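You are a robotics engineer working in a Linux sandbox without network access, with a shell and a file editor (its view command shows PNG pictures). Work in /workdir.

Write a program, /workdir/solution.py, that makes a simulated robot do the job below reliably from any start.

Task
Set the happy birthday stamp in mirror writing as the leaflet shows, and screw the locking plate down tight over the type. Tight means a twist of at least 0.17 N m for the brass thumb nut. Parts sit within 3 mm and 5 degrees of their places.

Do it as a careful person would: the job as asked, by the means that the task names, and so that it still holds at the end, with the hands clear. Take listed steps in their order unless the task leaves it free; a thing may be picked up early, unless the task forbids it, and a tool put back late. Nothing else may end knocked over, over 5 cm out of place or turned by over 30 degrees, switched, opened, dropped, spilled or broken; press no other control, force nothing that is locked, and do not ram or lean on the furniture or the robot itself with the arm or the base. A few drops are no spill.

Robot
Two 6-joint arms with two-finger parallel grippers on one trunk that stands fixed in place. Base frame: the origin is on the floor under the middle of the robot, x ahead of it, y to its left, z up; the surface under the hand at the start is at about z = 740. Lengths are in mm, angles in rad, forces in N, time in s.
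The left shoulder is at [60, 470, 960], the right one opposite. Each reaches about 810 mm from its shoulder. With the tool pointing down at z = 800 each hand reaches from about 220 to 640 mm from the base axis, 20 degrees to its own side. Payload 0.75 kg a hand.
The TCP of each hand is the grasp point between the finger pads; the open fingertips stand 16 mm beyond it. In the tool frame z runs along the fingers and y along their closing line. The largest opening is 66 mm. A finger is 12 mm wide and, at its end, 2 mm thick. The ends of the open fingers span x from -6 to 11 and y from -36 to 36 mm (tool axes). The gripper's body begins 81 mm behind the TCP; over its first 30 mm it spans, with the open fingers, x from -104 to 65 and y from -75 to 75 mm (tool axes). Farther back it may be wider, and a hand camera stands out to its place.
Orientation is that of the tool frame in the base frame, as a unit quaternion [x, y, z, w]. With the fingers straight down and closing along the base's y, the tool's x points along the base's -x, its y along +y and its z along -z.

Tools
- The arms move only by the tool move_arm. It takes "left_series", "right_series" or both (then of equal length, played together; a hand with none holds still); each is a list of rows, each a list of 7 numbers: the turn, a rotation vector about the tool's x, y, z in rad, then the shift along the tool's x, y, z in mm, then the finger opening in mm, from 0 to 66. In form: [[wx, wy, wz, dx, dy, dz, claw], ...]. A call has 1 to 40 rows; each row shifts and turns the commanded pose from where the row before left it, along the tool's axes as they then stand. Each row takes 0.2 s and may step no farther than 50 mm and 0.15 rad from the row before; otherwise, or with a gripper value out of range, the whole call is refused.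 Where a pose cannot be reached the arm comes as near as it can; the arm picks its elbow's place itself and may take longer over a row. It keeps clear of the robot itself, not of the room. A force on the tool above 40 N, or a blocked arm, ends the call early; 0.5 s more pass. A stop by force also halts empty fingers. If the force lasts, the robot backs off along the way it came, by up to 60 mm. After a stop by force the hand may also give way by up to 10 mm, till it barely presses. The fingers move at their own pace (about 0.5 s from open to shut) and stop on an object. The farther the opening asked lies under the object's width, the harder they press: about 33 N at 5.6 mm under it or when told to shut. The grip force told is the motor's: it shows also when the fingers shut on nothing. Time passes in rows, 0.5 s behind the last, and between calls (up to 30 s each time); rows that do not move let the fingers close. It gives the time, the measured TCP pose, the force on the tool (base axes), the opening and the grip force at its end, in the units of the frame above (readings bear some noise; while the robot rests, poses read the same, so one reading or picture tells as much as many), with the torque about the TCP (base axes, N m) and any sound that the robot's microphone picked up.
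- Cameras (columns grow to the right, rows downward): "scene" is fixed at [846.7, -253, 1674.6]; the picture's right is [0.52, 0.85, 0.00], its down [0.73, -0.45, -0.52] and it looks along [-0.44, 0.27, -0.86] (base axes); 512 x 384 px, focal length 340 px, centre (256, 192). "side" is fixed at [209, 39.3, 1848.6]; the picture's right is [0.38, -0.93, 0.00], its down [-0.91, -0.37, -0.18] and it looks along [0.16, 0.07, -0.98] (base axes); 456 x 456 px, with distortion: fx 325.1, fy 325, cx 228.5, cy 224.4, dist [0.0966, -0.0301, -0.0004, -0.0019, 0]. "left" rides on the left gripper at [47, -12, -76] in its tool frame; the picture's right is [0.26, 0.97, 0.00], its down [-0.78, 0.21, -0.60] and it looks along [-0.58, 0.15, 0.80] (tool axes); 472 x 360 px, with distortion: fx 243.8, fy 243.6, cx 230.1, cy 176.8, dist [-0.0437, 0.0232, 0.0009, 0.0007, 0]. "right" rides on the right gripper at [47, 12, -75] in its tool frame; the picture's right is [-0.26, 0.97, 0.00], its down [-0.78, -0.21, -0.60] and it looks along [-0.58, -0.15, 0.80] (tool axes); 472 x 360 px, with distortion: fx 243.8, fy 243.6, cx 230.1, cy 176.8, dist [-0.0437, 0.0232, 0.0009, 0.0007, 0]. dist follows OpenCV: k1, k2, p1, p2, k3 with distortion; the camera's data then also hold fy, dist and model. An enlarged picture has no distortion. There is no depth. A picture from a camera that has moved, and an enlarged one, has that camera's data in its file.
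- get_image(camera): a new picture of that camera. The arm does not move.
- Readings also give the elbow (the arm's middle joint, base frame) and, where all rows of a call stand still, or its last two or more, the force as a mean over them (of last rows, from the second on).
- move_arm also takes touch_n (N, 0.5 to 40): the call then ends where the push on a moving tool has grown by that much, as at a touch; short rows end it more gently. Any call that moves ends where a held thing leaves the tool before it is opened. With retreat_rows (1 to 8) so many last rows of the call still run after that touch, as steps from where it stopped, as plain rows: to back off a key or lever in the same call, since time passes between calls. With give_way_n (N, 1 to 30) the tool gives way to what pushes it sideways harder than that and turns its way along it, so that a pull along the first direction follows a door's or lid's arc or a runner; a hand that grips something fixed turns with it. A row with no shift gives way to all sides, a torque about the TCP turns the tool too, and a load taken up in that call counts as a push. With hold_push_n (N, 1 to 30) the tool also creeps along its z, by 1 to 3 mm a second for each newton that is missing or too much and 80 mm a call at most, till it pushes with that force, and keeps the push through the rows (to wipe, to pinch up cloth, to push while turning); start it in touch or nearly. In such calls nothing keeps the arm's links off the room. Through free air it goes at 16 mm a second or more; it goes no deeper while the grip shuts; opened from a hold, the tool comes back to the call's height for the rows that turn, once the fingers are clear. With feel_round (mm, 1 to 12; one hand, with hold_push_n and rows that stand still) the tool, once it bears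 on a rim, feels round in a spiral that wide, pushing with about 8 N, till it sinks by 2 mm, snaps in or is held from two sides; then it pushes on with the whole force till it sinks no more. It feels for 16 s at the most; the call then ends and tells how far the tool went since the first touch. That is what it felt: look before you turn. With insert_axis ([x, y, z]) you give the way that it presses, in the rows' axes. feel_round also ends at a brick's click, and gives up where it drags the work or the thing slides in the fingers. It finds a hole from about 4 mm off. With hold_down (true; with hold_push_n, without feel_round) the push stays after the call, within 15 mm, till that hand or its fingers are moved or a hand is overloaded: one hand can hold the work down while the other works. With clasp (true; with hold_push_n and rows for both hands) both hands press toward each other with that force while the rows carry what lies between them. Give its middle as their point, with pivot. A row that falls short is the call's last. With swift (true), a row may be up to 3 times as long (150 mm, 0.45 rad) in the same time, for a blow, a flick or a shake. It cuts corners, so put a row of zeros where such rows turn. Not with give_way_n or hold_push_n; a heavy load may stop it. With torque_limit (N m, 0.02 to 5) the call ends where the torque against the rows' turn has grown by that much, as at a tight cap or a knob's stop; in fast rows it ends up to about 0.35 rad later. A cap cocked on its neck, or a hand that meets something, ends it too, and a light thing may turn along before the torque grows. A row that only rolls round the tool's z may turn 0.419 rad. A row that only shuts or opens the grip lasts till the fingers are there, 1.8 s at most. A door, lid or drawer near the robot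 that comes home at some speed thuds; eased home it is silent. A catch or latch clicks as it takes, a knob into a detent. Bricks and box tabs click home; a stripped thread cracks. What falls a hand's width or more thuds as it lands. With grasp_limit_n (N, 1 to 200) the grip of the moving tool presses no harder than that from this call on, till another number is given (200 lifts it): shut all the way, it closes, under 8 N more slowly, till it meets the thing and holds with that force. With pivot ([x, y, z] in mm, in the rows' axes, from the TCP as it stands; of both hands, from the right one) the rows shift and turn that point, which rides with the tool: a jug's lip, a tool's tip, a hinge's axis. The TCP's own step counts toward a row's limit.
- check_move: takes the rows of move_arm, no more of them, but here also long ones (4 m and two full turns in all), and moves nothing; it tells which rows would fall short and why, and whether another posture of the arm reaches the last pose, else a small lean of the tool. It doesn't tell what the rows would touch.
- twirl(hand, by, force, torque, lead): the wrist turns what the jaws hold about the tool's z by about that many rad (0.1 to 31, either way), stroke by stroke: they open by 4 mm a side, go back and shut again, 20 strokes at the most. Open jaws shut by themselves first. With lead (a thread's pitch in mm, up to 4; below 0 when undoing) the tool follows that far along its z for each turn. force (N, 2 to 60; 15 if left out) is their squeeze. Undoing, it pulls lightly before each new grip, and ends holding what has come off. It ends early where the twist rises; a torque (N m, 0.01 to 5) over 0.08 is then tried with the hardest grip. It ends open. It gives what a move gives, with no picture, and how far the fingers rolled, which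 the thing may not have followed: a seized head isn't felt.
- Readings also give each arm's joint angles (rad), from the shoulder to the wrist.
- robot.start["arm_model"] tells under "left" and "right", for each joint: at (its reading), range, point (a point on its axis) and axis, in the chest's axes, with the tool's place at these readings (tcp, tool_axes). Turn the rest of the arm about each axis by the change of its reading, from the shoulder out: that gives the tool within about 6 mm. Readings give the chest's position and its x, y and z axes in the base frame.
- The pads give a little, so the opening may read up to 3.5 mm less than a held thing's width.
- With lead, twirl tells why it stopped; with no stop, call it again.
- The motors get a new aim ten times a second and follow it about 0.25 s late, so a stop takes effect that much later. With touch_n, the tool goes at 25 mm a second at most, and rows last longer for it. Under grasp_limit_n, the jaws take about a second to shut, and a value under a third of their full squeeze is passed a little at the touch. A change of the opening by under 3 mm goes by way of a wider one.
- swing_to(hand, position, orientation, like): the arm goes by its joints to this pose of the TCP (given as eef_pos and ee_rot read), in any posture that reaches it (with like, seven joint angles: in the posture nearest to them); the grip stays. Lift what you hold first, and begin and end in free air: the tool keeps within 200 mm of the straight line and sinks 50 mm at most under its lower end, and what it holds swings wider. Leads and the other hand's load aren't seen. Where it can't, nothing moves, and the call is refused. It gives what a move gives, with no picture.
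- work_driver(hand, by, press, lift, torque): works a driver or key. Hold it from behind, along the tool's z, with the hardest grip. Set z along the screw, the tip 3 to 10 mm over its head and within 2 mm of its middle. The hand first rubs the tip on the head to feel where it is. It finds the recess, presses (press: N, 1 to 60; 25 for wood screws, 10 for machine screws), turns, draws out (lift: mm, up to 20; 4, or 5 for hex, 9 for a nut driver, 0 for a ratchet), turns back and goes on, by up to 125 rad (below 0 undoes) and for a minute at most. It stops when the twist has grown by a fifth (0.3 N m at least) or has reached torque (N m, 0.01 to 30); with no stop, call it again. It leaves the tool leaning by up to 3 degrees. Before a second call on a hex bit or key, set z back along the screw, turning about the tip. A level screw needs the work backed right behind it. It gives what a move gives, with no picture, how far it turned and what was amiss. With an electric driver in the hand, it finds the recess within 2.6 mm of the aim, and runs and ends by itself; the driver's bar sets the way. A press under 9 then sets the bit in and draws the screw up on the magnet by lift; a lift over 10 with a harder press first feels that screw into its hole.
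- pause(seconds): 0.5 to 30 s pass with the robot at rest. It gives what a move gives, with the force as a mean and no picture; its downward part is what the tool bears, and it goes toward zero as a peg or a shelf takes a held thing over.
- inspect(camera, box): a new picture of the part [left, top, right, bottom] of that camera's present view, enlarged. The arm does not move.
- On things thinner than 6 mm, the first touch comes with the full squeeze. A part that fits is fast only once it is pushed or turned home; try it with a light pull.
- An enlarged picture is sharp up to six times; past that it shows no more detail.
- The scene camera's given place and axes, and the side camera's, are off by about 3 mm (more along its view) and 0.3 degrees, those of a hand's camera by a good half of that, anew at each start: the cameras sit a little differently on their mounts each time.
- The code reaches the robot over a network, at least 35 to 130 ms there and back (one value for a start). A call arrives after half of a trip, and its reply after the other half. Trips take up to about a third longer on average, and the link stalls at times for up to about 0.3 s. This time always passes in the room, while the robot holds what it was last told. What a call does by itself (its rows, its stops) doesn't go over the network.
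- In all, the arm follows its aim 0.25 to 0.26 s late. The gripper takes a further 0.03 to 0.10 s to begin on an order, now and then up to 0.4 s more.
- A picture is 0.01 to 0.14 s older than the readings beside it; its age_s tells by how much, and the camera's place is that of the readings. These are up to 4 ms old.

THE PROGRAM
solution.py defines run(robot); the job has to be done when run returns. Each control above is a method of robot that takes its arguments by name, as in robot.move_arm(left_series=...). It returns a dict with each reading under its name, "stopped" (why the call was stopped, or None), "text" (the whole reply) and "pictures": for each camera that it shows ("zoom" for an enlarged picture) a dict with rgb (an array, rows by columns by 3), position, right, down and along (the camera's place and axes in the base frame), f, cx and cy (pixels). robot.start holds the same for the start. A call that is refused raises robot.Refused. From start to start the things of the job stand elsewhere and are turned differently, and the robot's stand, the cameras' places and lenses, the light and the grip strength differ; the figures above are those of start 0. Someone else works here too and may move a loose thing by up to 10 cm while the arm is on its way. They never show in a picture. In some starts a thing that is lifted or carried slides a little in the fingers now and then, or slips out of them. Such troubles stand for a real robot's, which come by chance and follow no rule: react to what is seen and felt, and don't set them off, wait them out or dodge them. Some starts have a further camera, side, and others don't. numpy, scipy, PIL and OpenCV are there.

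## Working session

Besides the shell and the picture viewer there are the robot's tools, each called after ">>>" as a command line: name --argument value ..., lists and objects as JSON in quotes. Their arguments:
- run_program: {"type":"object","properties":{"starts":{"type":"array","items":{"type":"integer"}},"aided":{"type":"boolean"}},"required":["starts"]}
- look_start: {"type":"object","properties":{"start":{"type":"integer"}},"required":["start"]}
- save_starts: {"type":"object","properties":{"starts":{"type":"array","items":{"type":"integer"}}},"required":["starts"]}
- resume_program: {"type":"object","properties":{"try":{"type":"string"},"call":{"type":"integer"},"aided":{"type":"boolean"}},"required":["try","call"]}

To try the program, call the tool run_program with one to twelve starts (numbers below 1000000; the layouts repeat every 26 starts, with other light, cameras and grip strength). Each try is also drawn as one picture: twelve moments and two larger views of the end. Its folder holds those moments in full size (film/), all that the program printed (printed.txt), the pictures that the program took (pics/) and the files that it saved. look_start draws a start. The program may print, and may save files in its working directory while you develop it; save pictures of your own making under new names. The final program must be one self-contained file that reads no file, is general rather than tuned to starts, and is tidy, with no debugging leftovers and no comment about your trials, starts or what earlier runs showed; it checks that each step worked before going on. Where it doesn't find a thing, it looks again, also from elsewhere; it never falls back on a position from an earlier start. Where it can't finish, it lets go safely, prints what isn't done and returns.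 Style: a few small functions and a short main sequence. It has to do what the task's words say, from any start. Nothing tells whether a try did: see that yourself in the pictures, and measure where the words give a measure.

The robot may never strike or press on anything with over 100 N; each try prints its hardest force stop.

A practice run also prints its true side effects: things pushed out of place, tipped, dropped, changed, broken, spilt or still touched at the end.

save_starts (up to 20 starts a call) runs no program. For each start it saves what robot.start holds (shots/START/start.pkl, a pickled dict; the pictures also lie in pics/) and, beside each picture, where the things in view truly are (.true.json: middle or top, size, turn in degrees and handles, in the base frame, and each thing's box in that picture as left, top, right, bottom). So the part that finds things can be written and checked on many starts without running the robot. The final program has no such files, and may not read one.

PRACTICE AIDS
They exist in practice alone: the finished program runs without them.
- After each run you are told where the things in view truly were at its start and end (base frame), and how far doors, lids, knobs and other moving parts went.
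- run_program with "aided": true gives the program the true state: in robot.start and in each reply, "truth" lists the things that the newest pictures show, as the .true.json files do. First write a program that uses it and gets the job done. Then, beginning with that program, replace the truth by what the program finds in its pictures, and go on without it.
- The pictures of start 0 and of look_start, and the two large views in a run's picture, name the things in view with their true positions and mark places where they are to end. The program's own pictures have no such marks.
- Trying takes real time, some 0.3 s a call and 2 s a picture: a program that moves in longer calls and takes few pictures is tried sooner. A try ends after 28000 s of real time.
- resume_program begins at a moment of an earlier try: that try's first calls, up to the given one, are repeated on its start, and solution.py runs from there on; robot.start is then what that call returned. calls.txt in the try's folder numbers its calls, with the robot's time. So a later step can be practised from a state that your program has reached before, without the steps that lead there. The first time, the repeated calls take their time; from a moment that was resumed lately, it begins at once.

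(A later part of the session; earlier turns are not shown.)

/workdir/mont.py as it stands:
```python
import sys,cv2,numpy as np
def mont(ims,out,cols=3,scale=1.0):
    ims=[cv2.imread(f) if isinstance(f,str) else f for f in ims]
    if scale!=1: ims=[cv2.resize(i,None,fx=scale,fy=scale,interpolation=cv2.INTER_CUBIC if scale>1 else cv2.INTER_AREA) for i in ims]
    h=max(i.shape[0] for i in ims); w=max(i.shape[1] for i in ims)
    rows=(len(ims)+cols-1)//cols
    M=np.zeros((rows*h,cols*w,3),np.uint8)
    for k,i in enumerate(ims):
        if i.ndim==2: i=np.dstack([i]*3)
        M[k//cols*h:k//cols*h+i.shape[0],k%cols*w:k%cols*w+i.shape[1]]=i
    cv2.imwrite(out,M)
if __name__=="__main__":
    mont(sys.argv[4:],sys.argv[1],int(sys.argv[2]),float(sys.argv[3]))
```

```bash
cd /workdir && cut -c1-260 runs/028*/log.txt | tail -70; cat dbg.py
```

```text
[21 t393 c153]   nut 0.61 [111.19  -1.67  23.99  -0.22  -0.32  -0.  ] [-3.46  2.55 21.95]
[21 t396 c155] stopped stopped in row 3 (right hand): the torque grew by the amount asked; the commanded pose is now the measured one
[21 t398 c158]   holder 0.66 [-1.23 -4.12  0.07 -0.14  0.05  1.68]
[22 t398 c158]   nut 0.64 [111.01  -2.37  23.68  -0.13  -0.22   0.  ] [-3.97  2.07 25.16]
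[22 t402 c160] CHECKPOINT 160
[22 t402 c160] plan nut [309. -37. 743.] left 0.66 True tilt 0.59 11
[22 t410 c161] resync [-25.96   2.81  -5.39  23.32 -13.86 -36.98]
[23 t415 c164]   hover 0.57 [ 0.39  2.2   9.43  1.31  0.05 -0.02]
[23 t418 c165]   settle [-1.12  0.6   0.76]
[23 t421 c168]   held 0.68 [ 0.76 -0.36  0.07 -2.09 -0.59 -0.  ] 23.70
[24 t425 c170]   held 0.62 [ 0.25 -0.25 -0.49  1.76  0.53 -0.  ] 23.70
[24 t425 c170]   holder 0.66 [-1.07 -0.83 -1.32 -0.28 -0.19  0.08]
[24 t425 c170]    load [-0.18  1.62 20.78  1.85  1.12  0.06]
[25 t428 c172]   held 0.64 [-0.06  0.04  0.02  0.17  0.04  0.  ] 23.70
[25 t428 c172]   holder 0.66 [-0.5  -0.33 -0.17 -0.34 -0.   -0.02]
[25 t428 c172]    load [-0.88  0.45 -0.06  0.19  0.63 -0.17]
[26 t432 c174]   held 0.60 [-0.03  0.04 -0.    0.13  0.01  0.  ] 23.70
[26 t432 c174]   holder 0.66 [ 0.07  0.43 -0.18 -0.35  0.04  0.04]
[26 t432 c174]    load [-0.05  1.61 -0.42  0.25 -0.12 -0.04]
[27 t435 c177]   held 0.62 [-0.02  0.01  0.03  0.08  0.01 -0.  ] 23.70
[27 t435 c177]   holder 0.66 [ 0.37  0.47  0.82 -0.3  -0.01  0.01]
[27 t435 c177]    load [-1.98  1.15  0.05  0.18  0.06 -0.05]
[28 t440 c179]   held 0.60 [-0.01  0.02 -0.01  0.06 -0.01 -0.  ] 23.70
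[28 t440 c179]   holder 0.66 [-0.12 -0.61 -0.46 -0.34  0.02 -0.14]
[28 t440 c179]    load [-0.83  2.29 -0.24  0.21 -0.37 -0.1 ]
[29 t443 c182]   held 0.67 [ 0.    0.01 -0.01  0.09  0.02 -0.  ] 23.70
[29 t443 c182]   holder 0.68 [ 0.09  0.5   0.67 -0.43  0.05  0.13]
[29 t443 c182]    load [ 0.04 -0.4   0.45  0.06  0.36 -0.32]
[30 t448 c184]   held 0.61 [ 0.02  0.05 -0.01  0.13  0.04 -0.  ] 23.70
[30 t448 c184]   holder 0.67 [ 0.21 -0.15 -0.12 -0.36 -0.01 -0.08]
[30 t448 c184]    load [ 1.45 -2.19 -7.46  0.49  0.52 -0.12]
[31 t453 c187]   holder 0.39 [-1.42 -0.53  0.37 -0.24 -0.15 -0.07]
[32 t453 c187]   nut 0.60 [-112.53   -1.42   28.53    0.16    0.26   -0.  ] [-0.44 -2.5  18.26]
[32 t464 c191]   holder 0.39 [-0.84  0.03  0.45 -0.24 -0.18  0.05]
[33 t464 c191]   nut 0.54 [-112.75   -1.62   27.4    -0.04    0.26   -0.  ] [-0.91 -0.85 17.41]
[33 t477 c195]   holder 0.39 [-1.28 -0.2  -1.06 -0.36 -0.3  -0.36]
[34 t477 c195]   nut 0.54 [-113.     -1.23   26.89    0.72   -1.1    -0.  ] [-0.51 -1.62 16.97]
[34 t487 c199]   holder 0.41 [-1.82  1.49  0.61 -0.36 -0.25 -0.82]
[35 t487 c199]   nut 0.55 [-112.76   -0.97   26.58    0.12    0.33    0.  ] [-1.1  -2.02 17.76]
[35 t498 c203]   holder 0.42 [-0.46 -0.34 -0.72 -0.39 -0.22 -0.34]
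[36 t498 c203]   nut 0.55 [-112.77   -0.81   25.97    0.1     0.28   -0.  ] [-0.45 -1.03 18.15]
[36 t509 c207]   holder 0.41 [-0.78  0.39  0.11 -0.4  -0.24 -0.17]
[37 t509 c207]   nut 0.54 [-112.8    -0.94   24.8     0.08    0.31    0.  ] [ 0.02 -0.9  17.72]
[37 t528 c211]   holder 0.45 [-0.97  0.75  0.13 -0.34 -0.12 -0.14]
[38 t528 c211]   nut 0.52 [-112.79   -0.76   24.34    0.19    0.55    0.  ] [-1.2  -1.08 17.04]
[38 t540 c213] stopped stopped in row 31 (left hand): the torque grew by the amount asked; the commanded pose is now the measured one
[38 t544 c216]   holder 0.44 [-1.71 -0.27  0.15 -0.21 -0.22  0.55]
[39 t544 c216]   nut 0.55 [-113.02   -1.55   22.93    0.21   -0.45   -0.  ] [-6.59  1.93 22.75]
[39 t548 c218] CHECKPOINT 218
[39 t552 c220]   holder 0.49 [ 0.16 -0.93  2.17 -0.17  0.02  0.18]
[39 t554 c221]   settle [ 0.04 -0.43 -2.6 ]
[39 t555 c222]   settle [ 0.87  0.08 -0.35]
[39 t557 c223]   stud right 23.80 2.42 66
[39 t558 c225]   holder 0.51 [-0.46  1.17 -0.05 -0.25 -0.17  0.03]
[39 t561 c226]   settle [ -3.43   3.85 -10.85]
[39 t562 c227]   settle [ -2.75   3.14 -10.56]
[39 t564 c229]   stud left 23.80 -2.45 198
[39 t600 c263]   twists [0.   0.   0.   0.   0.29 0.31 0.34 0.3  0.27 0.21 0.2  0.18 0.29 0.36 0.33 0.34 0.26 0.24 0.19 0.26 0.3  0.41 0.38 0.37 0.18 0.17 0.17 0.2  0.35 0.31 0.33 0.28 0.11 0.26]
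[39 t655 c303]   twists [0.   0.   0.   0.   0.08 0.09 0.06 0.04 0.06 0.07 0.05 0.05 0.12 0.07 0.1  0.06 0.05 0.07 0.07 0.06 0.07 0.06 0.04 0.05 0.1  0.07 0.03 0.08 0.05 0.02 0.07 0.09 0.06 0.1 ]
Traceback (most recent call last):
  File "solution.py", line 1461, in run
    try: f(Spy(robot))
         ~^^^^^^^^^^^^
  File "solution.py", line 1476, in run
    screw_down(bench)
    ~~~~~~~~~~^^^^^^^
  File "solution.py", line 1412, in screw_down
    raise GaveUp("a nut is not tight")
<run_path>.GaveUp: a nut is not tight



import pickle, time
np.set_printoptions(precision=2,suppress=True,linewidth=200)
def draw(view,items,s=1):
    im=cv2.resize((255*(view.rgb[...,::-1]/255.)**.75*(.6+.4*view.open[...,None])).astype("u1"),None,fx=s,fy=s,interpolation=cv2.INTER_CUBIC)
    for (shape,pose),col in zip(items,[(0,255,0),(255,0,255),(255,255,0)]*20):
        if pose is None: continue
        for u in shape.seen(view,pose)[1]:
            if abs(u).max()<3000: cv2.circle(im,tuple(int(x) for x in np.round(((u+.5)*s-.5)*8)),7,col,-1,cv2.LINE_AA,3)
    return im
def deg(M):
    x=untwist(M); return np.r_[x[:3],np.degrees(x[3:])]
def lite(v): return dict(jpg=cv2.imencode('.jpg',v.rgb,[cv2.IMWRITE_JPEG_QUALITY,97])[1],f=v.focal,cx=v.centre[0],cy=v.centre[1],pose=v.pose,png=cv2.imencode('.png',v.open)[1],blocks=list(v.blocks))
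def full(d):
    if 'jpg' in d: d=dict(d,rgb=cv2.imdecode(d['jpg'],1),open=cv2.imdecode(d['png'],0))
    v=View(d,d['pose']); v.open=d['open'].copy(); v.blocks=list(d.get('blocks',[])); return v
LOG=[]; STATE={}; TEXT=[]
SHAPES=dict(TYPE=TYPE,NUT=NUT,HOLDER=HOLDER,PLATE=PLATE,WORK_BOARD=WORK_BOARD,LEAFLET=LEAFLET); SNAME={v:k for k,v in SHAPES.items()}
def note(tag,view,items,*more):
    LOG.append((tag,lite(view),[(SNAME.get(s) or (s.points.astype('f4'),s.ways.astype('f2'),s.signed,s.boxes),p) for s,p in items],*more))
def say(*a):
    TEXT.append(f"[{len(LOG)} t{STATE.get('t',0):.0f} c{STATE.get('n',0)}] "+" ".join(f"{x:.2f}" if isinstance(x,(float,np.floating)) else str(x) for x in a))
class Spy:
    def __init__(s,r): s.r=r; s.start=r.start; s.Refused=r.Refused
    def __getattr__(s,n):
        def f(**k):
            STATE['n']=STATE.get('n',0)+1; x=getattr(s.r,n)(**k); STATE['t']=x.get('t',STATE.get('t',0)); STATE['last']=x
            odd=[l for l in x['text'].split('\n') if l.split(':')[0] not in x and 'icture' not in l and 'pics' not in l]
            if odd: say('TEXT',n,' | '.join(odd)[:400])
            return x
        return f
POINTS={}
def checkpoint(b):
    th=lambda T:[dict(vars(t),shape=SNAME[t.shape]) for t in T]
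    d=dict(vars(b),robot=None,stamp=None,arms=[dict(vars(a),robot=None,lens=dict(a.lens,rgb=a.lens['rgb'].shape)) for a in b.arms],things=th(b.things),placed=th(b.placed),load=b.load and (b.arms.index(b.load[0]),th(b.load[1:])))
    POINTS[STATE['n']]=pickle.dumps(d); say("CHECKPOINT",STATE['n'])
def thaw(blob,robot,n):
    d=pickle.loads(blob); STATE['n']=n
    def obj(c,x): o=c.__new__(c); vars(o).update(x); return o
    th=lambda T:[obj(Thing,dict(t,shape=SHAPES[t['shape']])) for t in T]
    b=obj(Bench,dict(d,robot=robot,things=th(d['things']),placed=th(d['placed']),arms=[obj(Arm,dict(a,robot=robot,lens=dict(a['lens'],rgb=np.zeros(a['lens']['rgb'],'u1')))) for a in d['arms']]))
    b.stamp=stamp_with([p for p in b.placed if p.shape is not NUT]); b.lost=d.get("lost",b.holder[:3,3])
    if b.load: b.load=(b.arms[b.load[0]],th(b.load[1])[0])
    return b
def dev(f):
    def run(robot):
        import traceback
        try: f(Spy(robot))
        except Exception: TEXT.append(traceback.format_exc()); print(TEXT[-1][-260:])
        open('log.txt','w').write("\n".join(TEXT)+"\n"); pickle.dump(LOG,open('data.pkl','wb')); pickle.dump(POINTS,open('points.pkl','wb')); print("cpu",round(time.process_time()),"t",STATE.get('t'))
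    return run
def shp(n):
    if isinstance(n,str): return SHAPES[n]
    o=Shape.__new__(Shape); o.points,o.ways,o.signed,o.boxes=n[0].astype(float),n[1].astype(float),n[2],n[3]; o.corners=np.concatenate([corners_of(b) for b in o.boxes]); o.middle=(o.corners.min(0)+o.corners.max(0))/2; return o
```

View /workdir/runs/028_start0/film.png

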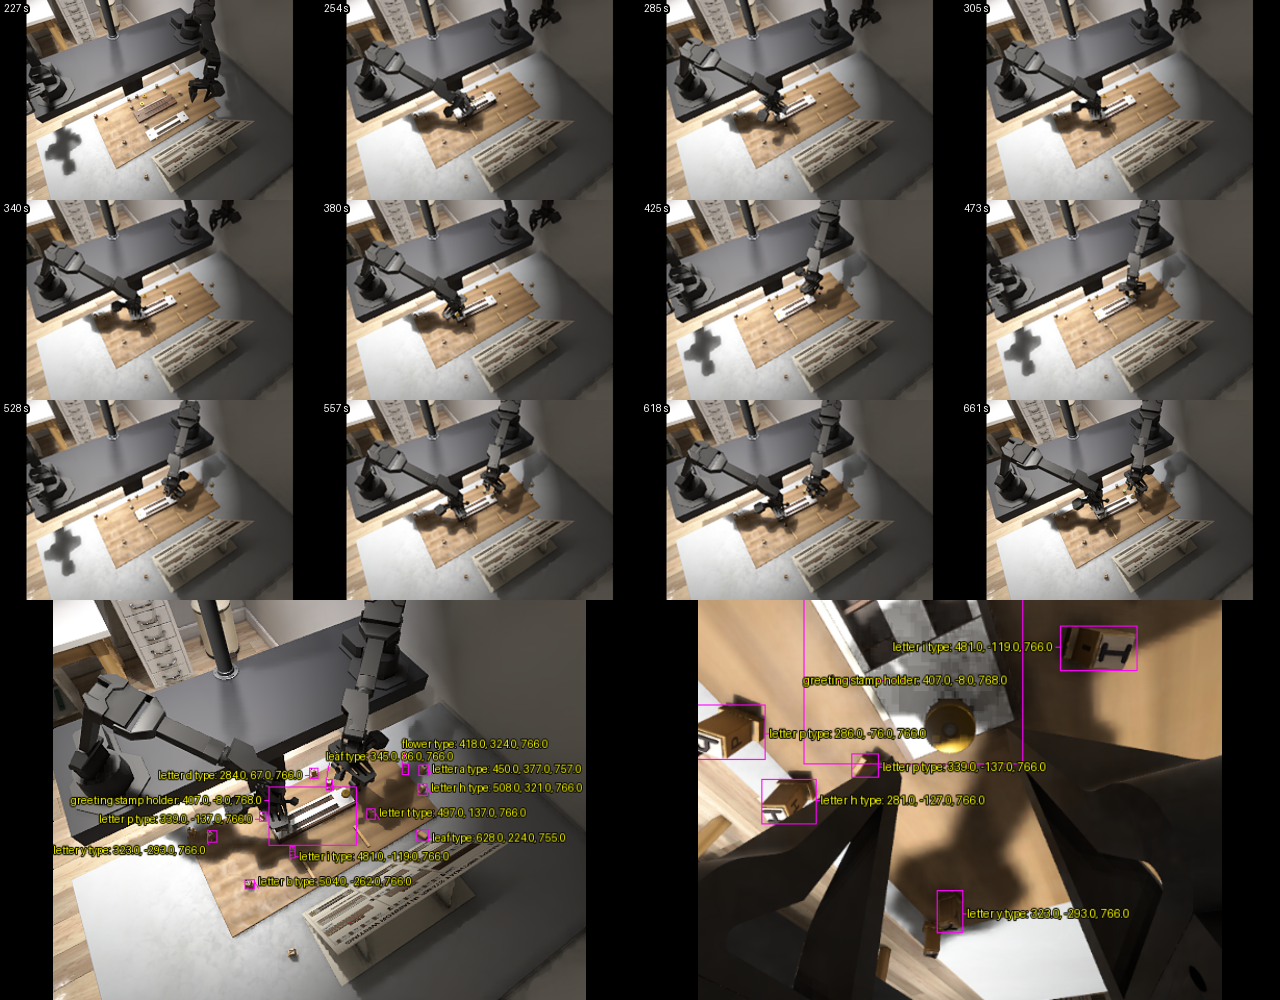

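```bash
cd /workdir && cut -c1-200 runs/028*/log.txt | head -62; ls runs/028*; ls runs/028*/film; sed -n '130,150p' runs/028*/calls.txt | cut -c1-300
```

```text
[0 t0 c83] CHECKPOINT 83
[0 t0 c83] plan plate [537. -14. 759.] right 5.53 True tilt 30.00 442
[1 t237 c86]   hover 0.80 [-3.24 -7.74  0.25 -0.76 -0.22 -0.27]
[1 t240 c87]   settle [-1.17 -1.83 -3.51]
[1 t241 c88]   settle [-0.96 -0.68 -1.46]
[1 t243 c89]   settle [ 1.96 -0.87  0.81]
[1 t247 c93]   held 0.71 [ 0.79 -0.32 -0.69  0.11  0.51  0.02] 58.50
[2 t251 c95]   held 0.72 [ 0.11 -0.06 -0.09  0.21  0.11 -0.04] 58.50
[2 t251 c95]   holder 0.74 [ 2.09  0.88 -1.55  0.05 -0.14 -0.29]
[2 t251 c95]    load [ 0.4   0.93 38.38  0.29  0.77  0.39]
[3 t254 c97]   held 0.72 [-0.04 -0.04  0.06 -0.01 -0.02 -0.03] 58.50
[3 t254 c97]   holder 0.73 [-0.25 -0.86  0.08  0.07 -0.2   0.08]
[3 t254 c97]    load [-0.62 -0.33 28.12 -0.14 -0.03  0.11]
[4 t259 c99]   held 0.73 [-0.1  -0.03 -0.12  0.    1.   -0.04] 58.50
[4 t259 c99]   holder 0.72 [-0.23  0.11 -0.18  0.03 -0.22  0.09]
[4 t259 c99]    load [ 0.55 -0.44 13.96 -0.3   0.89  0.08]
[5 t264 c101]   held 0.66 [ 0.11  0.    0.09 -0.05 -0.72  0.08] 58.50
[5 t264 c101]   holder 0.76 [ 4.23 -1.18 -0.42  0.05 -0.13 -0.25]
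[5 t264 c101]    load [ 1.66 -0.46 -1.    0.44  0.86 -0.05]
[7 t268 c104] SET plate 0.72 [ 1.5  -1.2   2.3  -0.12 -0.42 -0.18] 
[7 t268 c104] CHECKPOINT 104
[7 t268 c104] plan nut [352. -71. 746.] right 0.45 True tilt 0.35 88
[8 t274 c106]   hover 0.70 [-1.02 -1.15  5.92 -1.83 -0.03  0.03]
[8 t276 c107]   settle [-1.18 -1.47  0.27]
[8 t280 c111]   held 0.59 [-1.5  -0.94  1.    0.62 -1.04 -0.  ] 23.60
[9 t285 c113]   held 0.68 [-0.29 -0.15  0.9   0.24 -0.1   0.  ] 23.60
[9 t285 c113]   holder 0.41 [-2.56 -0.5   1.62 -0.18 -0.04  0.17]
[9 t285 c113]    load [ 1.15 -1.34 21.02 -0.06 -0.3  -0.17]
[10 t287 c115]   held 0.68 [-0.14  0.07 -0.17  0.04 -0.12  0.  ] 23.20
[10 t287 c115]   holder 0.35 [-0.02  0.41  0.01 -0.24 -0.06 -0.21]
[10 t287 c115]    load [-0.98 -0.33  2.81 -0.07 -0.17  0.41]
[11 t291 c117]   held 0.63 [ 0.03  0.01 -0.06  0.04 -0.06  0.  ] 23.20
[11 t291 c117]   holder 0.35 [ 0.46 -0.94  0.63 -0.11  0.02  0.03]
[11 t291 c117]    load [ 1.14  0.53 -7.52 -0.04 -0.73  0.46]
[12 t297 c120]   holder 0.61 [ 2.41  3.03 -1.12 -0.01  0.08  0.18]
[13 t297 c120]   nut 0.58 [110.76  -1.6   30.    -0.58  -0.29   0.  ] [ 1.95 -2.59 16.14]
[13 t309 c124]   holder 0.63 [-0.15  0.8  -0.4   0.13  0.19 -0.12]
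[14 t309 c124]   nut 0.63 [110.77  -1.68  28.76  -0.17  -0.12   0.  ] [ 1.22 -2.17 16.33]
[14 t320 c128]   holder 0.69 [-0.54 -0.51  0.14 -0.1  -0.18  0.05]
[15 t320 c128]   nut 0.60 [110.79  -2.5   28.31  -0.23  -0.19   0.  ] [-1.8   0.02 16.69]
[15 t331 c132]   holder 0.66 [-0.48  0.21  0.16 -0.29 -0.04 -1.1 ]
[16 t331 c132]   nut 0.60 [110.89  -2.56  27.57  -0.14  -0.05  -0.  ] [-1.21 -0.59 17.34]
[16 t343 c136]   holder 0.66 [ 0.48 -0.86 -0.7  -0.32 -0.05 -0.58]
[17 t343 c136]   nut 0.65 [111.    -2.47  26.96  -0.27  -0.25   0.  ] [-0.97  0.2  18.21]
[17 t356 c140]   holder 0.67 [-0.19  0.89  0.14 -0.36 -0.12  0.2 ]
[18 t356 c140]   nut 0.59 [110.99  -2.16  26.33   0.17  -0.14  -0.  ] [-0.52  0.07 18.18]
[18 t368 c144]   holder 0.66 [-0.44  0.08  0.22 -0.36 -0.04  0.17]
[19 t368 c144]   nut 0.56 [111.14  -2.44  25.34  -0.42  -0.15   0.  ] [-1.2   0.75 17.98]
[19 t380 c148]   holder 0.65 [-0.86 -0.27 -0.   -0.34 -0.05 -0.85]
[20 t380 c148]   nut 0.63 [111.01  -2.48  24.54  -0.56  -0.08  -0.  ] [ 0.45 -1.7  17.36]
[20 t389 c150] stopped stopped in row 23 (right hand): the torque grew by the amount asked; the commanded pose is now the measured one
[20 t393 c153]   holder 0.60 [ 0.63 -0.35  0.55 -0.12  0.23  0.97]
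[21 t393 c153]   nut 0.61 [111.19  -1.67  23.99  -0.22  -0.32  -0.  ] [-3.46  2.55 21.95]
[21 t396 c155] stopped stopped in row 3 (right hand): the torque grew by the amount asked; the commanded pose is now the measured one
[21 t398 c158]   holder 0.66 [-1.23 -4.12  0.07 -0.14  0.05  1.68]
[22 t398 c158]   nut 0.64 [111.01  -2.37  23.68  -0.13  -0.22   0.  ] [-3.97  2.07 25.16]
[22 t402 c160] CHECKPOINT 160
[22 t402 c160] plan nut [309. -37. 743.] left 0.66 True tilt 0.59 11
[22 t410 c161] resync [-25.96   2.81  -5.39  23.32 -13.86 -36.98]
[23 t415 c164]   hover 0.57 [ 0.39  2.2   9.43  1.31  0.05 -0.02]
[23 t418 c165]   settle [-1.12  0.6   0.76]
[23 t421 c168]   held 0.68 [ 0.76 -0.36  0.07 -2.09 -0.59 -0.  ] 23.70
calls.txt
data.pkl
film
film.png
log.txt
pics
points.pkl
printed.txt
solution.py
00_227s.png
01_254s.png
02_285s.png
03_305s.png
04_340s.png
05_380s.png
06_425s.png
07_473s.png
08_528s.png
09_557s.png
10_618s.png
11_661s.png
130 327.3 s move_arm
131 330.9 s move_arm
132 331.0 s inspect
133 333.3 s move_arm
134 339.5 s move_arm
135 343.1 s move_arm
136 343.2 s inspect
137 345.8 s move_arm
138 352.0 s move_arm
139 355.6 s move_arm
140 355.7 s inspect
141 358.1 s move_arm
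142 363.9 s move_arm
143 367.5 s move_arm
144 367.6 s inspect
145 370.2 s move_arm
146 376.1 s move_arm
147 379.9 s move_arm
148 380.0 s inspect
149 382.1 s move_arm
150 388.8 s move_arm
```

```bash
cd /workdir && cat src/h_plan.py; cat sh.py
```

```text
# ---------------------------------------------------------------- grasps and plans

HOVER = 42
FINGER_POINTS = np.array([(x, side, side * k, 16 - up, 2 + 0.29 * min(up, 64)) for up in np.r_[0:30:2.5, 30:96:8]
                          for x in np.linspace(-4 - 0.16 * up, 7.5 + 0.27 * up, 4) for side in (1, -1) for k in (0, 0.5, 1)])
BODY_POINTS = np.array([(x, y, z) for x in np.linspace(-104, 65, 14) for y in np.linspace(-75, 75, 13) for z in (-77, -125)
                        if z > -100 or abs(y) == 75 or x in (-104, 65)])


def hand_points(widths, play):
    """Points on the hand, for each width, while the fingers open from it by `play` a side."""
    x, side, share, z, thick = FINGER_POINTS.T
    y = side * (widths[:, None] / 2 - 0.6) + share * (np.minimum(play, 33.6 - widths[:, None] / 2) + thick)
    fingers = np.stack(np.broadcast_arrays(x, y, z), -1)
    return np.concatenate([fingers, np.broadcast_to(BODY_POINTS, (len(widths), *BODY_POINTS.shape))], 1)


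class Grasps:
    """Ways to hold a thing: the tool's pose on it, its width there, a cost, and a further cost for fitting it so."""

    def __init__(self, entries):
        point, closing, approach, depth, along, self.widths, self.costs, self.final = map(np.array, zip(*entries))
        self.poses = np.array([frame(np.c_[np.cross(c, a), c, a], p) @ shift(-x, 0, d - 16)
                               for p, c, a, d, x in zip(point, closing, approach, depth, along)])


def leaning(closing, degrees):
    return rot(closing * rad(degrees)) @ -Z


def tip_depth(reach, degrees):
    """How far the tips go past a point if their lower corner is to be `reach` below it."""
    return (reach - 5.75 * abs(np.sin(rad(degrees)))) / np.cos(rad(degrees))


GRASPS = {
    TYPE: Grasps([(23 * Z, c, leaning(c, a), depth, 2.2 + x, 14 + abs(c[1]), (8 - depth) / 4 + abs(x) / 10,
                   (a / 20) ** 2 + max(0, a - 5) / 2 if c[1] and abs(a) <= 40 and depth > 4 else np.inf)
                  for c in (X, -X, Y, -Y) for a in range(-130, 131, 10) for depth in (8, 5, 2)
                  for x in ((0, -2, 2) if c[1] and abs(a) <= 30 else (0,))]
                 + [(16.6 * Z, c, rot(Z * rad(a)) @ X, depth, 2.2, 33.3, 4 - depth / 4, np.inf)
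                    for c in (Z, -Z) for a in range(0, 360, 15) for depth in (5, 2)]),
    NUT: Grasps([(5 * Z, c, leaning(c, a), tip_depth(3.6, a), 0.0, 25.2, 0, (a / 4) ** 2 if abs(a) <= 20 else np.inf)
                 for c in np.array(circle(1, 0, n=24)) for a in (0, 10, -10, 20, -20, 30, -30, 42, -42, 55, -55)]),
    PLATE: Grasps([((x, 0, 2), c, leaning(c, a), tip_depth(4.5, a), 1.7, 58, 0, (x / 15) ** 2 if abs(x) < 50 else np.inf)
                   for c in (Y, -Y) for a in range(-55, 56, 5) for x in (0, 15, -15, 30, -30, 45, -45, 65, -65, 114, -114)])}


def backed(tool):
    """The pose from which a tool comes in along its fingers."""
    return tool @ shift(0, 0, HOVER / tool[2, 2])


def rate(bench, relief, shape, pose, play, slack=0):
    """The cost of each grasp, for each arm, on a thing at a pose, and the tool's poses; `slack` turns these by some degrees."""
    grasps = GRASPS[shape]
    tools = pose @ grasps.poses
    tips, turn = tools[:, :3, 3] + 12 * tools[:, :3, 2], spin(Z * rad(slack))
    tools = turn @ tools
    tools[:, :3, 3] += tips - apply(turn, tips)
    tilt, roll = np.arccos(np.clip(-tools[:, 2, 2], -1, 1)), np.arcsin(np.clip(tools[:, 2, 1], -1, 1))
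    room = np.array([np.minimum(*(arm.solutions(shift(0, 0, up) @ tools)[1] for up in (0, HOVER))) for arm in bench.arms])
    costs = np.where((room > 2) & (tilt < 1.1) & (abs(roll) < 0.45), np.maximum(25 - room, 0) ** 2 / 150, np.inf)
    costs += grasps.costs + (tilt / 0.5) ** 2 + (roll / 0.15) ** 2 + (slack / 8) ** 2
    k = np.flatnonzero(np.isfinite(costs).any(0))
    points = hand_points(grasps.widths[k], play) @ tools[k, :3, :3].transpose(0, 2, 1) + tools[k, None, :3, 3]
    hit, close, near = (relief.depth(points, margin) for margin in range(3))
    costs[:, k] += 30 * np.clip(hit, 0, 4) + 2 * np.clip(close + 1, 0, 1.5) + 0.4 * np.clip(near + 2.5, 0, 2.5)
    return costs, tools


def standing(shape, turn, point):
    """A thing's pose with its middle over a point and its lowest corner at that point's height."""
    return frame(turn, point - Z * ((shape.corners - shape.middle) @ turn[2]).min()) @ shift(*-shape.middle)


def free_spots(bench, relief):
    """Free places on the board: the best for both arms, and for each of them."""
    grid = apply(bench.board, [(x, y, 0) for x in range(-130, 131, 10) for y in range(-310, 311, 10)])
    ring = np.array(circle(14, 0) + circle(26, 10))
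    grid = grid[relief.depth(grid[:, None] + ring * [0.3, 0.3, 0], 3) < 1]
    crowd = 25 * (relief.depth(grid[:, None] + ring * [1, 1, 0] + 12 * Z, 3) > 0)
    spans = np.array([norm(grid[:, :2] - arm.shoulder[:2], axis=1) for arm in bench.arms])
    spots = []
    for cost in (spans.max(0), spans.max(0), *np.maximum(spans, 440)):
        taken = sum(1000 * (norm(grid - spot, axis=1) < 45) for spot in spots)
        spots.append(grid[np.argmin(cost + crowd + taken + spans.max(0) / 20)])
    return spots


def plan(bench, thing, goals):
    """The next move that brings a thing toward one of the goals, or upright if there is none.

    Gives cost, arm, the tool's pose for taking it, the grasp's number, where to put it, and whether that is a goal.
    """
    relief, shape = bench.relief(thing), thing.shape
    lowest = min(thing.corners(), key=lambda corner: corner[2])
    drop = bench.ground(lowest) - lowest[2] if shape is not PLATE else 0
    drop *= abs(drop) < 12
    ways = [rate(bench, relief, shape, shift(0, 0, drop) @ thing.pose, 10, slack) for slack in (0, 12, -12, 24, -24)[:3 if shape is PLATE else 5]]
    here = np.min([costs for costs, _ in ways], 0)
    stops = [(goal, rate(bench, relief, shape, goal, 5.5)[0] + GRASPS[shape].final, 0) for goal in goals]

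    def cheapest(costs, stops):
        return min(((costs + there).min() + rest, i) for i, (_, there, rest) in enumerate(stops)) if stops else (0, 0)

    def waypoints():
        if shape is PLATE:
            yield [bench.battens @ shift(x, y, 0) @ spin(Z * yaw) for x, y, yaw in
                   itertools.product((-24, 0, 24), (-18, 0, 18), (-0.12, 0, 0.12))], 22
            return
        for turn, enough in [(np.eye(3), 16), (level_turn(thing.pose[:3, :3]), 60)][:1 + (shape is TYPE)]:
            yield [standing(shape, rot(Z * yaw) @ turn, spot) for spot in free_spots(bench, relief)
                   for yaw in rad(np.arange(0, 360, 30 if shape is TYPE else 360))], enough

    for poses, enough in waypoints():
        if stops and cheapest(here, stops)[0] < enough:
            break
        ratings = [rate(bench, relief, shape, pose, 8)[0] for pose in poses]
        stops += [(pose, costs, 8 + cheapest(costs, stops)[0]) for pose, costs in zip(poses, ratings)]
    cost, i = cheapest(here, stops)
    arm, k = np.unravel_index(np.argmin(here + stops[i][1]), here.shape)
    tools = min(ways, key=lambda way: way[0][arm, k])[1]
    return cost, bench.arms[arm], shift(0, 0, -drop) @ tools[k], k, stops[i][0], i < len(goals)


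def level_turn(turn):
    """The way of lying flat that is nearest to a type's orientation."""
    return max((rot(rad(tilt)) for tilt in (90 * Y, -90 * Y, 98 * X, -98 * X)), key=lambda flat: flat[2] @ turn[2])
import sys,glob; sys.path.insert(0,'/workdir')
from solution import *
from mont import mont
L=pickle.load(open(glob.glob('runs/'+sys.argv[1]+'*')[0]+'/data.pkl','rb'))
ims=[]
for i in sys.argv[2:]:
    l=L[int(i)]; im=draw(full(l[1]),[(shp(n),p) for n,p in l[2]],1); cv2.putText(im,f'{i} {l[0]}',(4,16),0,.55,(0,0,255),2); ims.append(im)
mont(ims,'v/a.png',3 if len(ims)<7 else 4,1.3 if len(ims)<7 else 1)
```

```bash
cd /workdir && ls runs/028*/pics | tail -4; python - <<'E'
import cv2,glob,numpy as np
P=sorted(glob.glob('runs/028_start0/pics/*.png'))
a=[cv2.imread(p) for p in P[-3:]]
f=cv2.imread('runs/028_start0/film/10_618s.png'); print(f.shape,[x.shape for x in a])
h=f.shape[0]; s=f.shape[1]/512
c=cv2.resize(f[int(110*s):int(280*s),int(130*s):int(350*s)],(660,510),interpolation=cv2.INTER_CUBIC)
c=(255*(c/255.)**.6).astype('u1')
r=np.hstack([c,cv2.resize(a[-1],(660,510))])
r2=np.hstack([cv2.resize(a[-3],(660,510)),cv2.resize(a[-2],(660,510))])
cv2.imwrite('v/a.png',np.vstack([r,r2]))
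E
```

```text
257_zoom.json
257_zoom.png
263_zoom.json
263_zoom.png
(400, 640, 3) [(357, 472, 3), (357, 472, 3), (357, 472, 3)]
```

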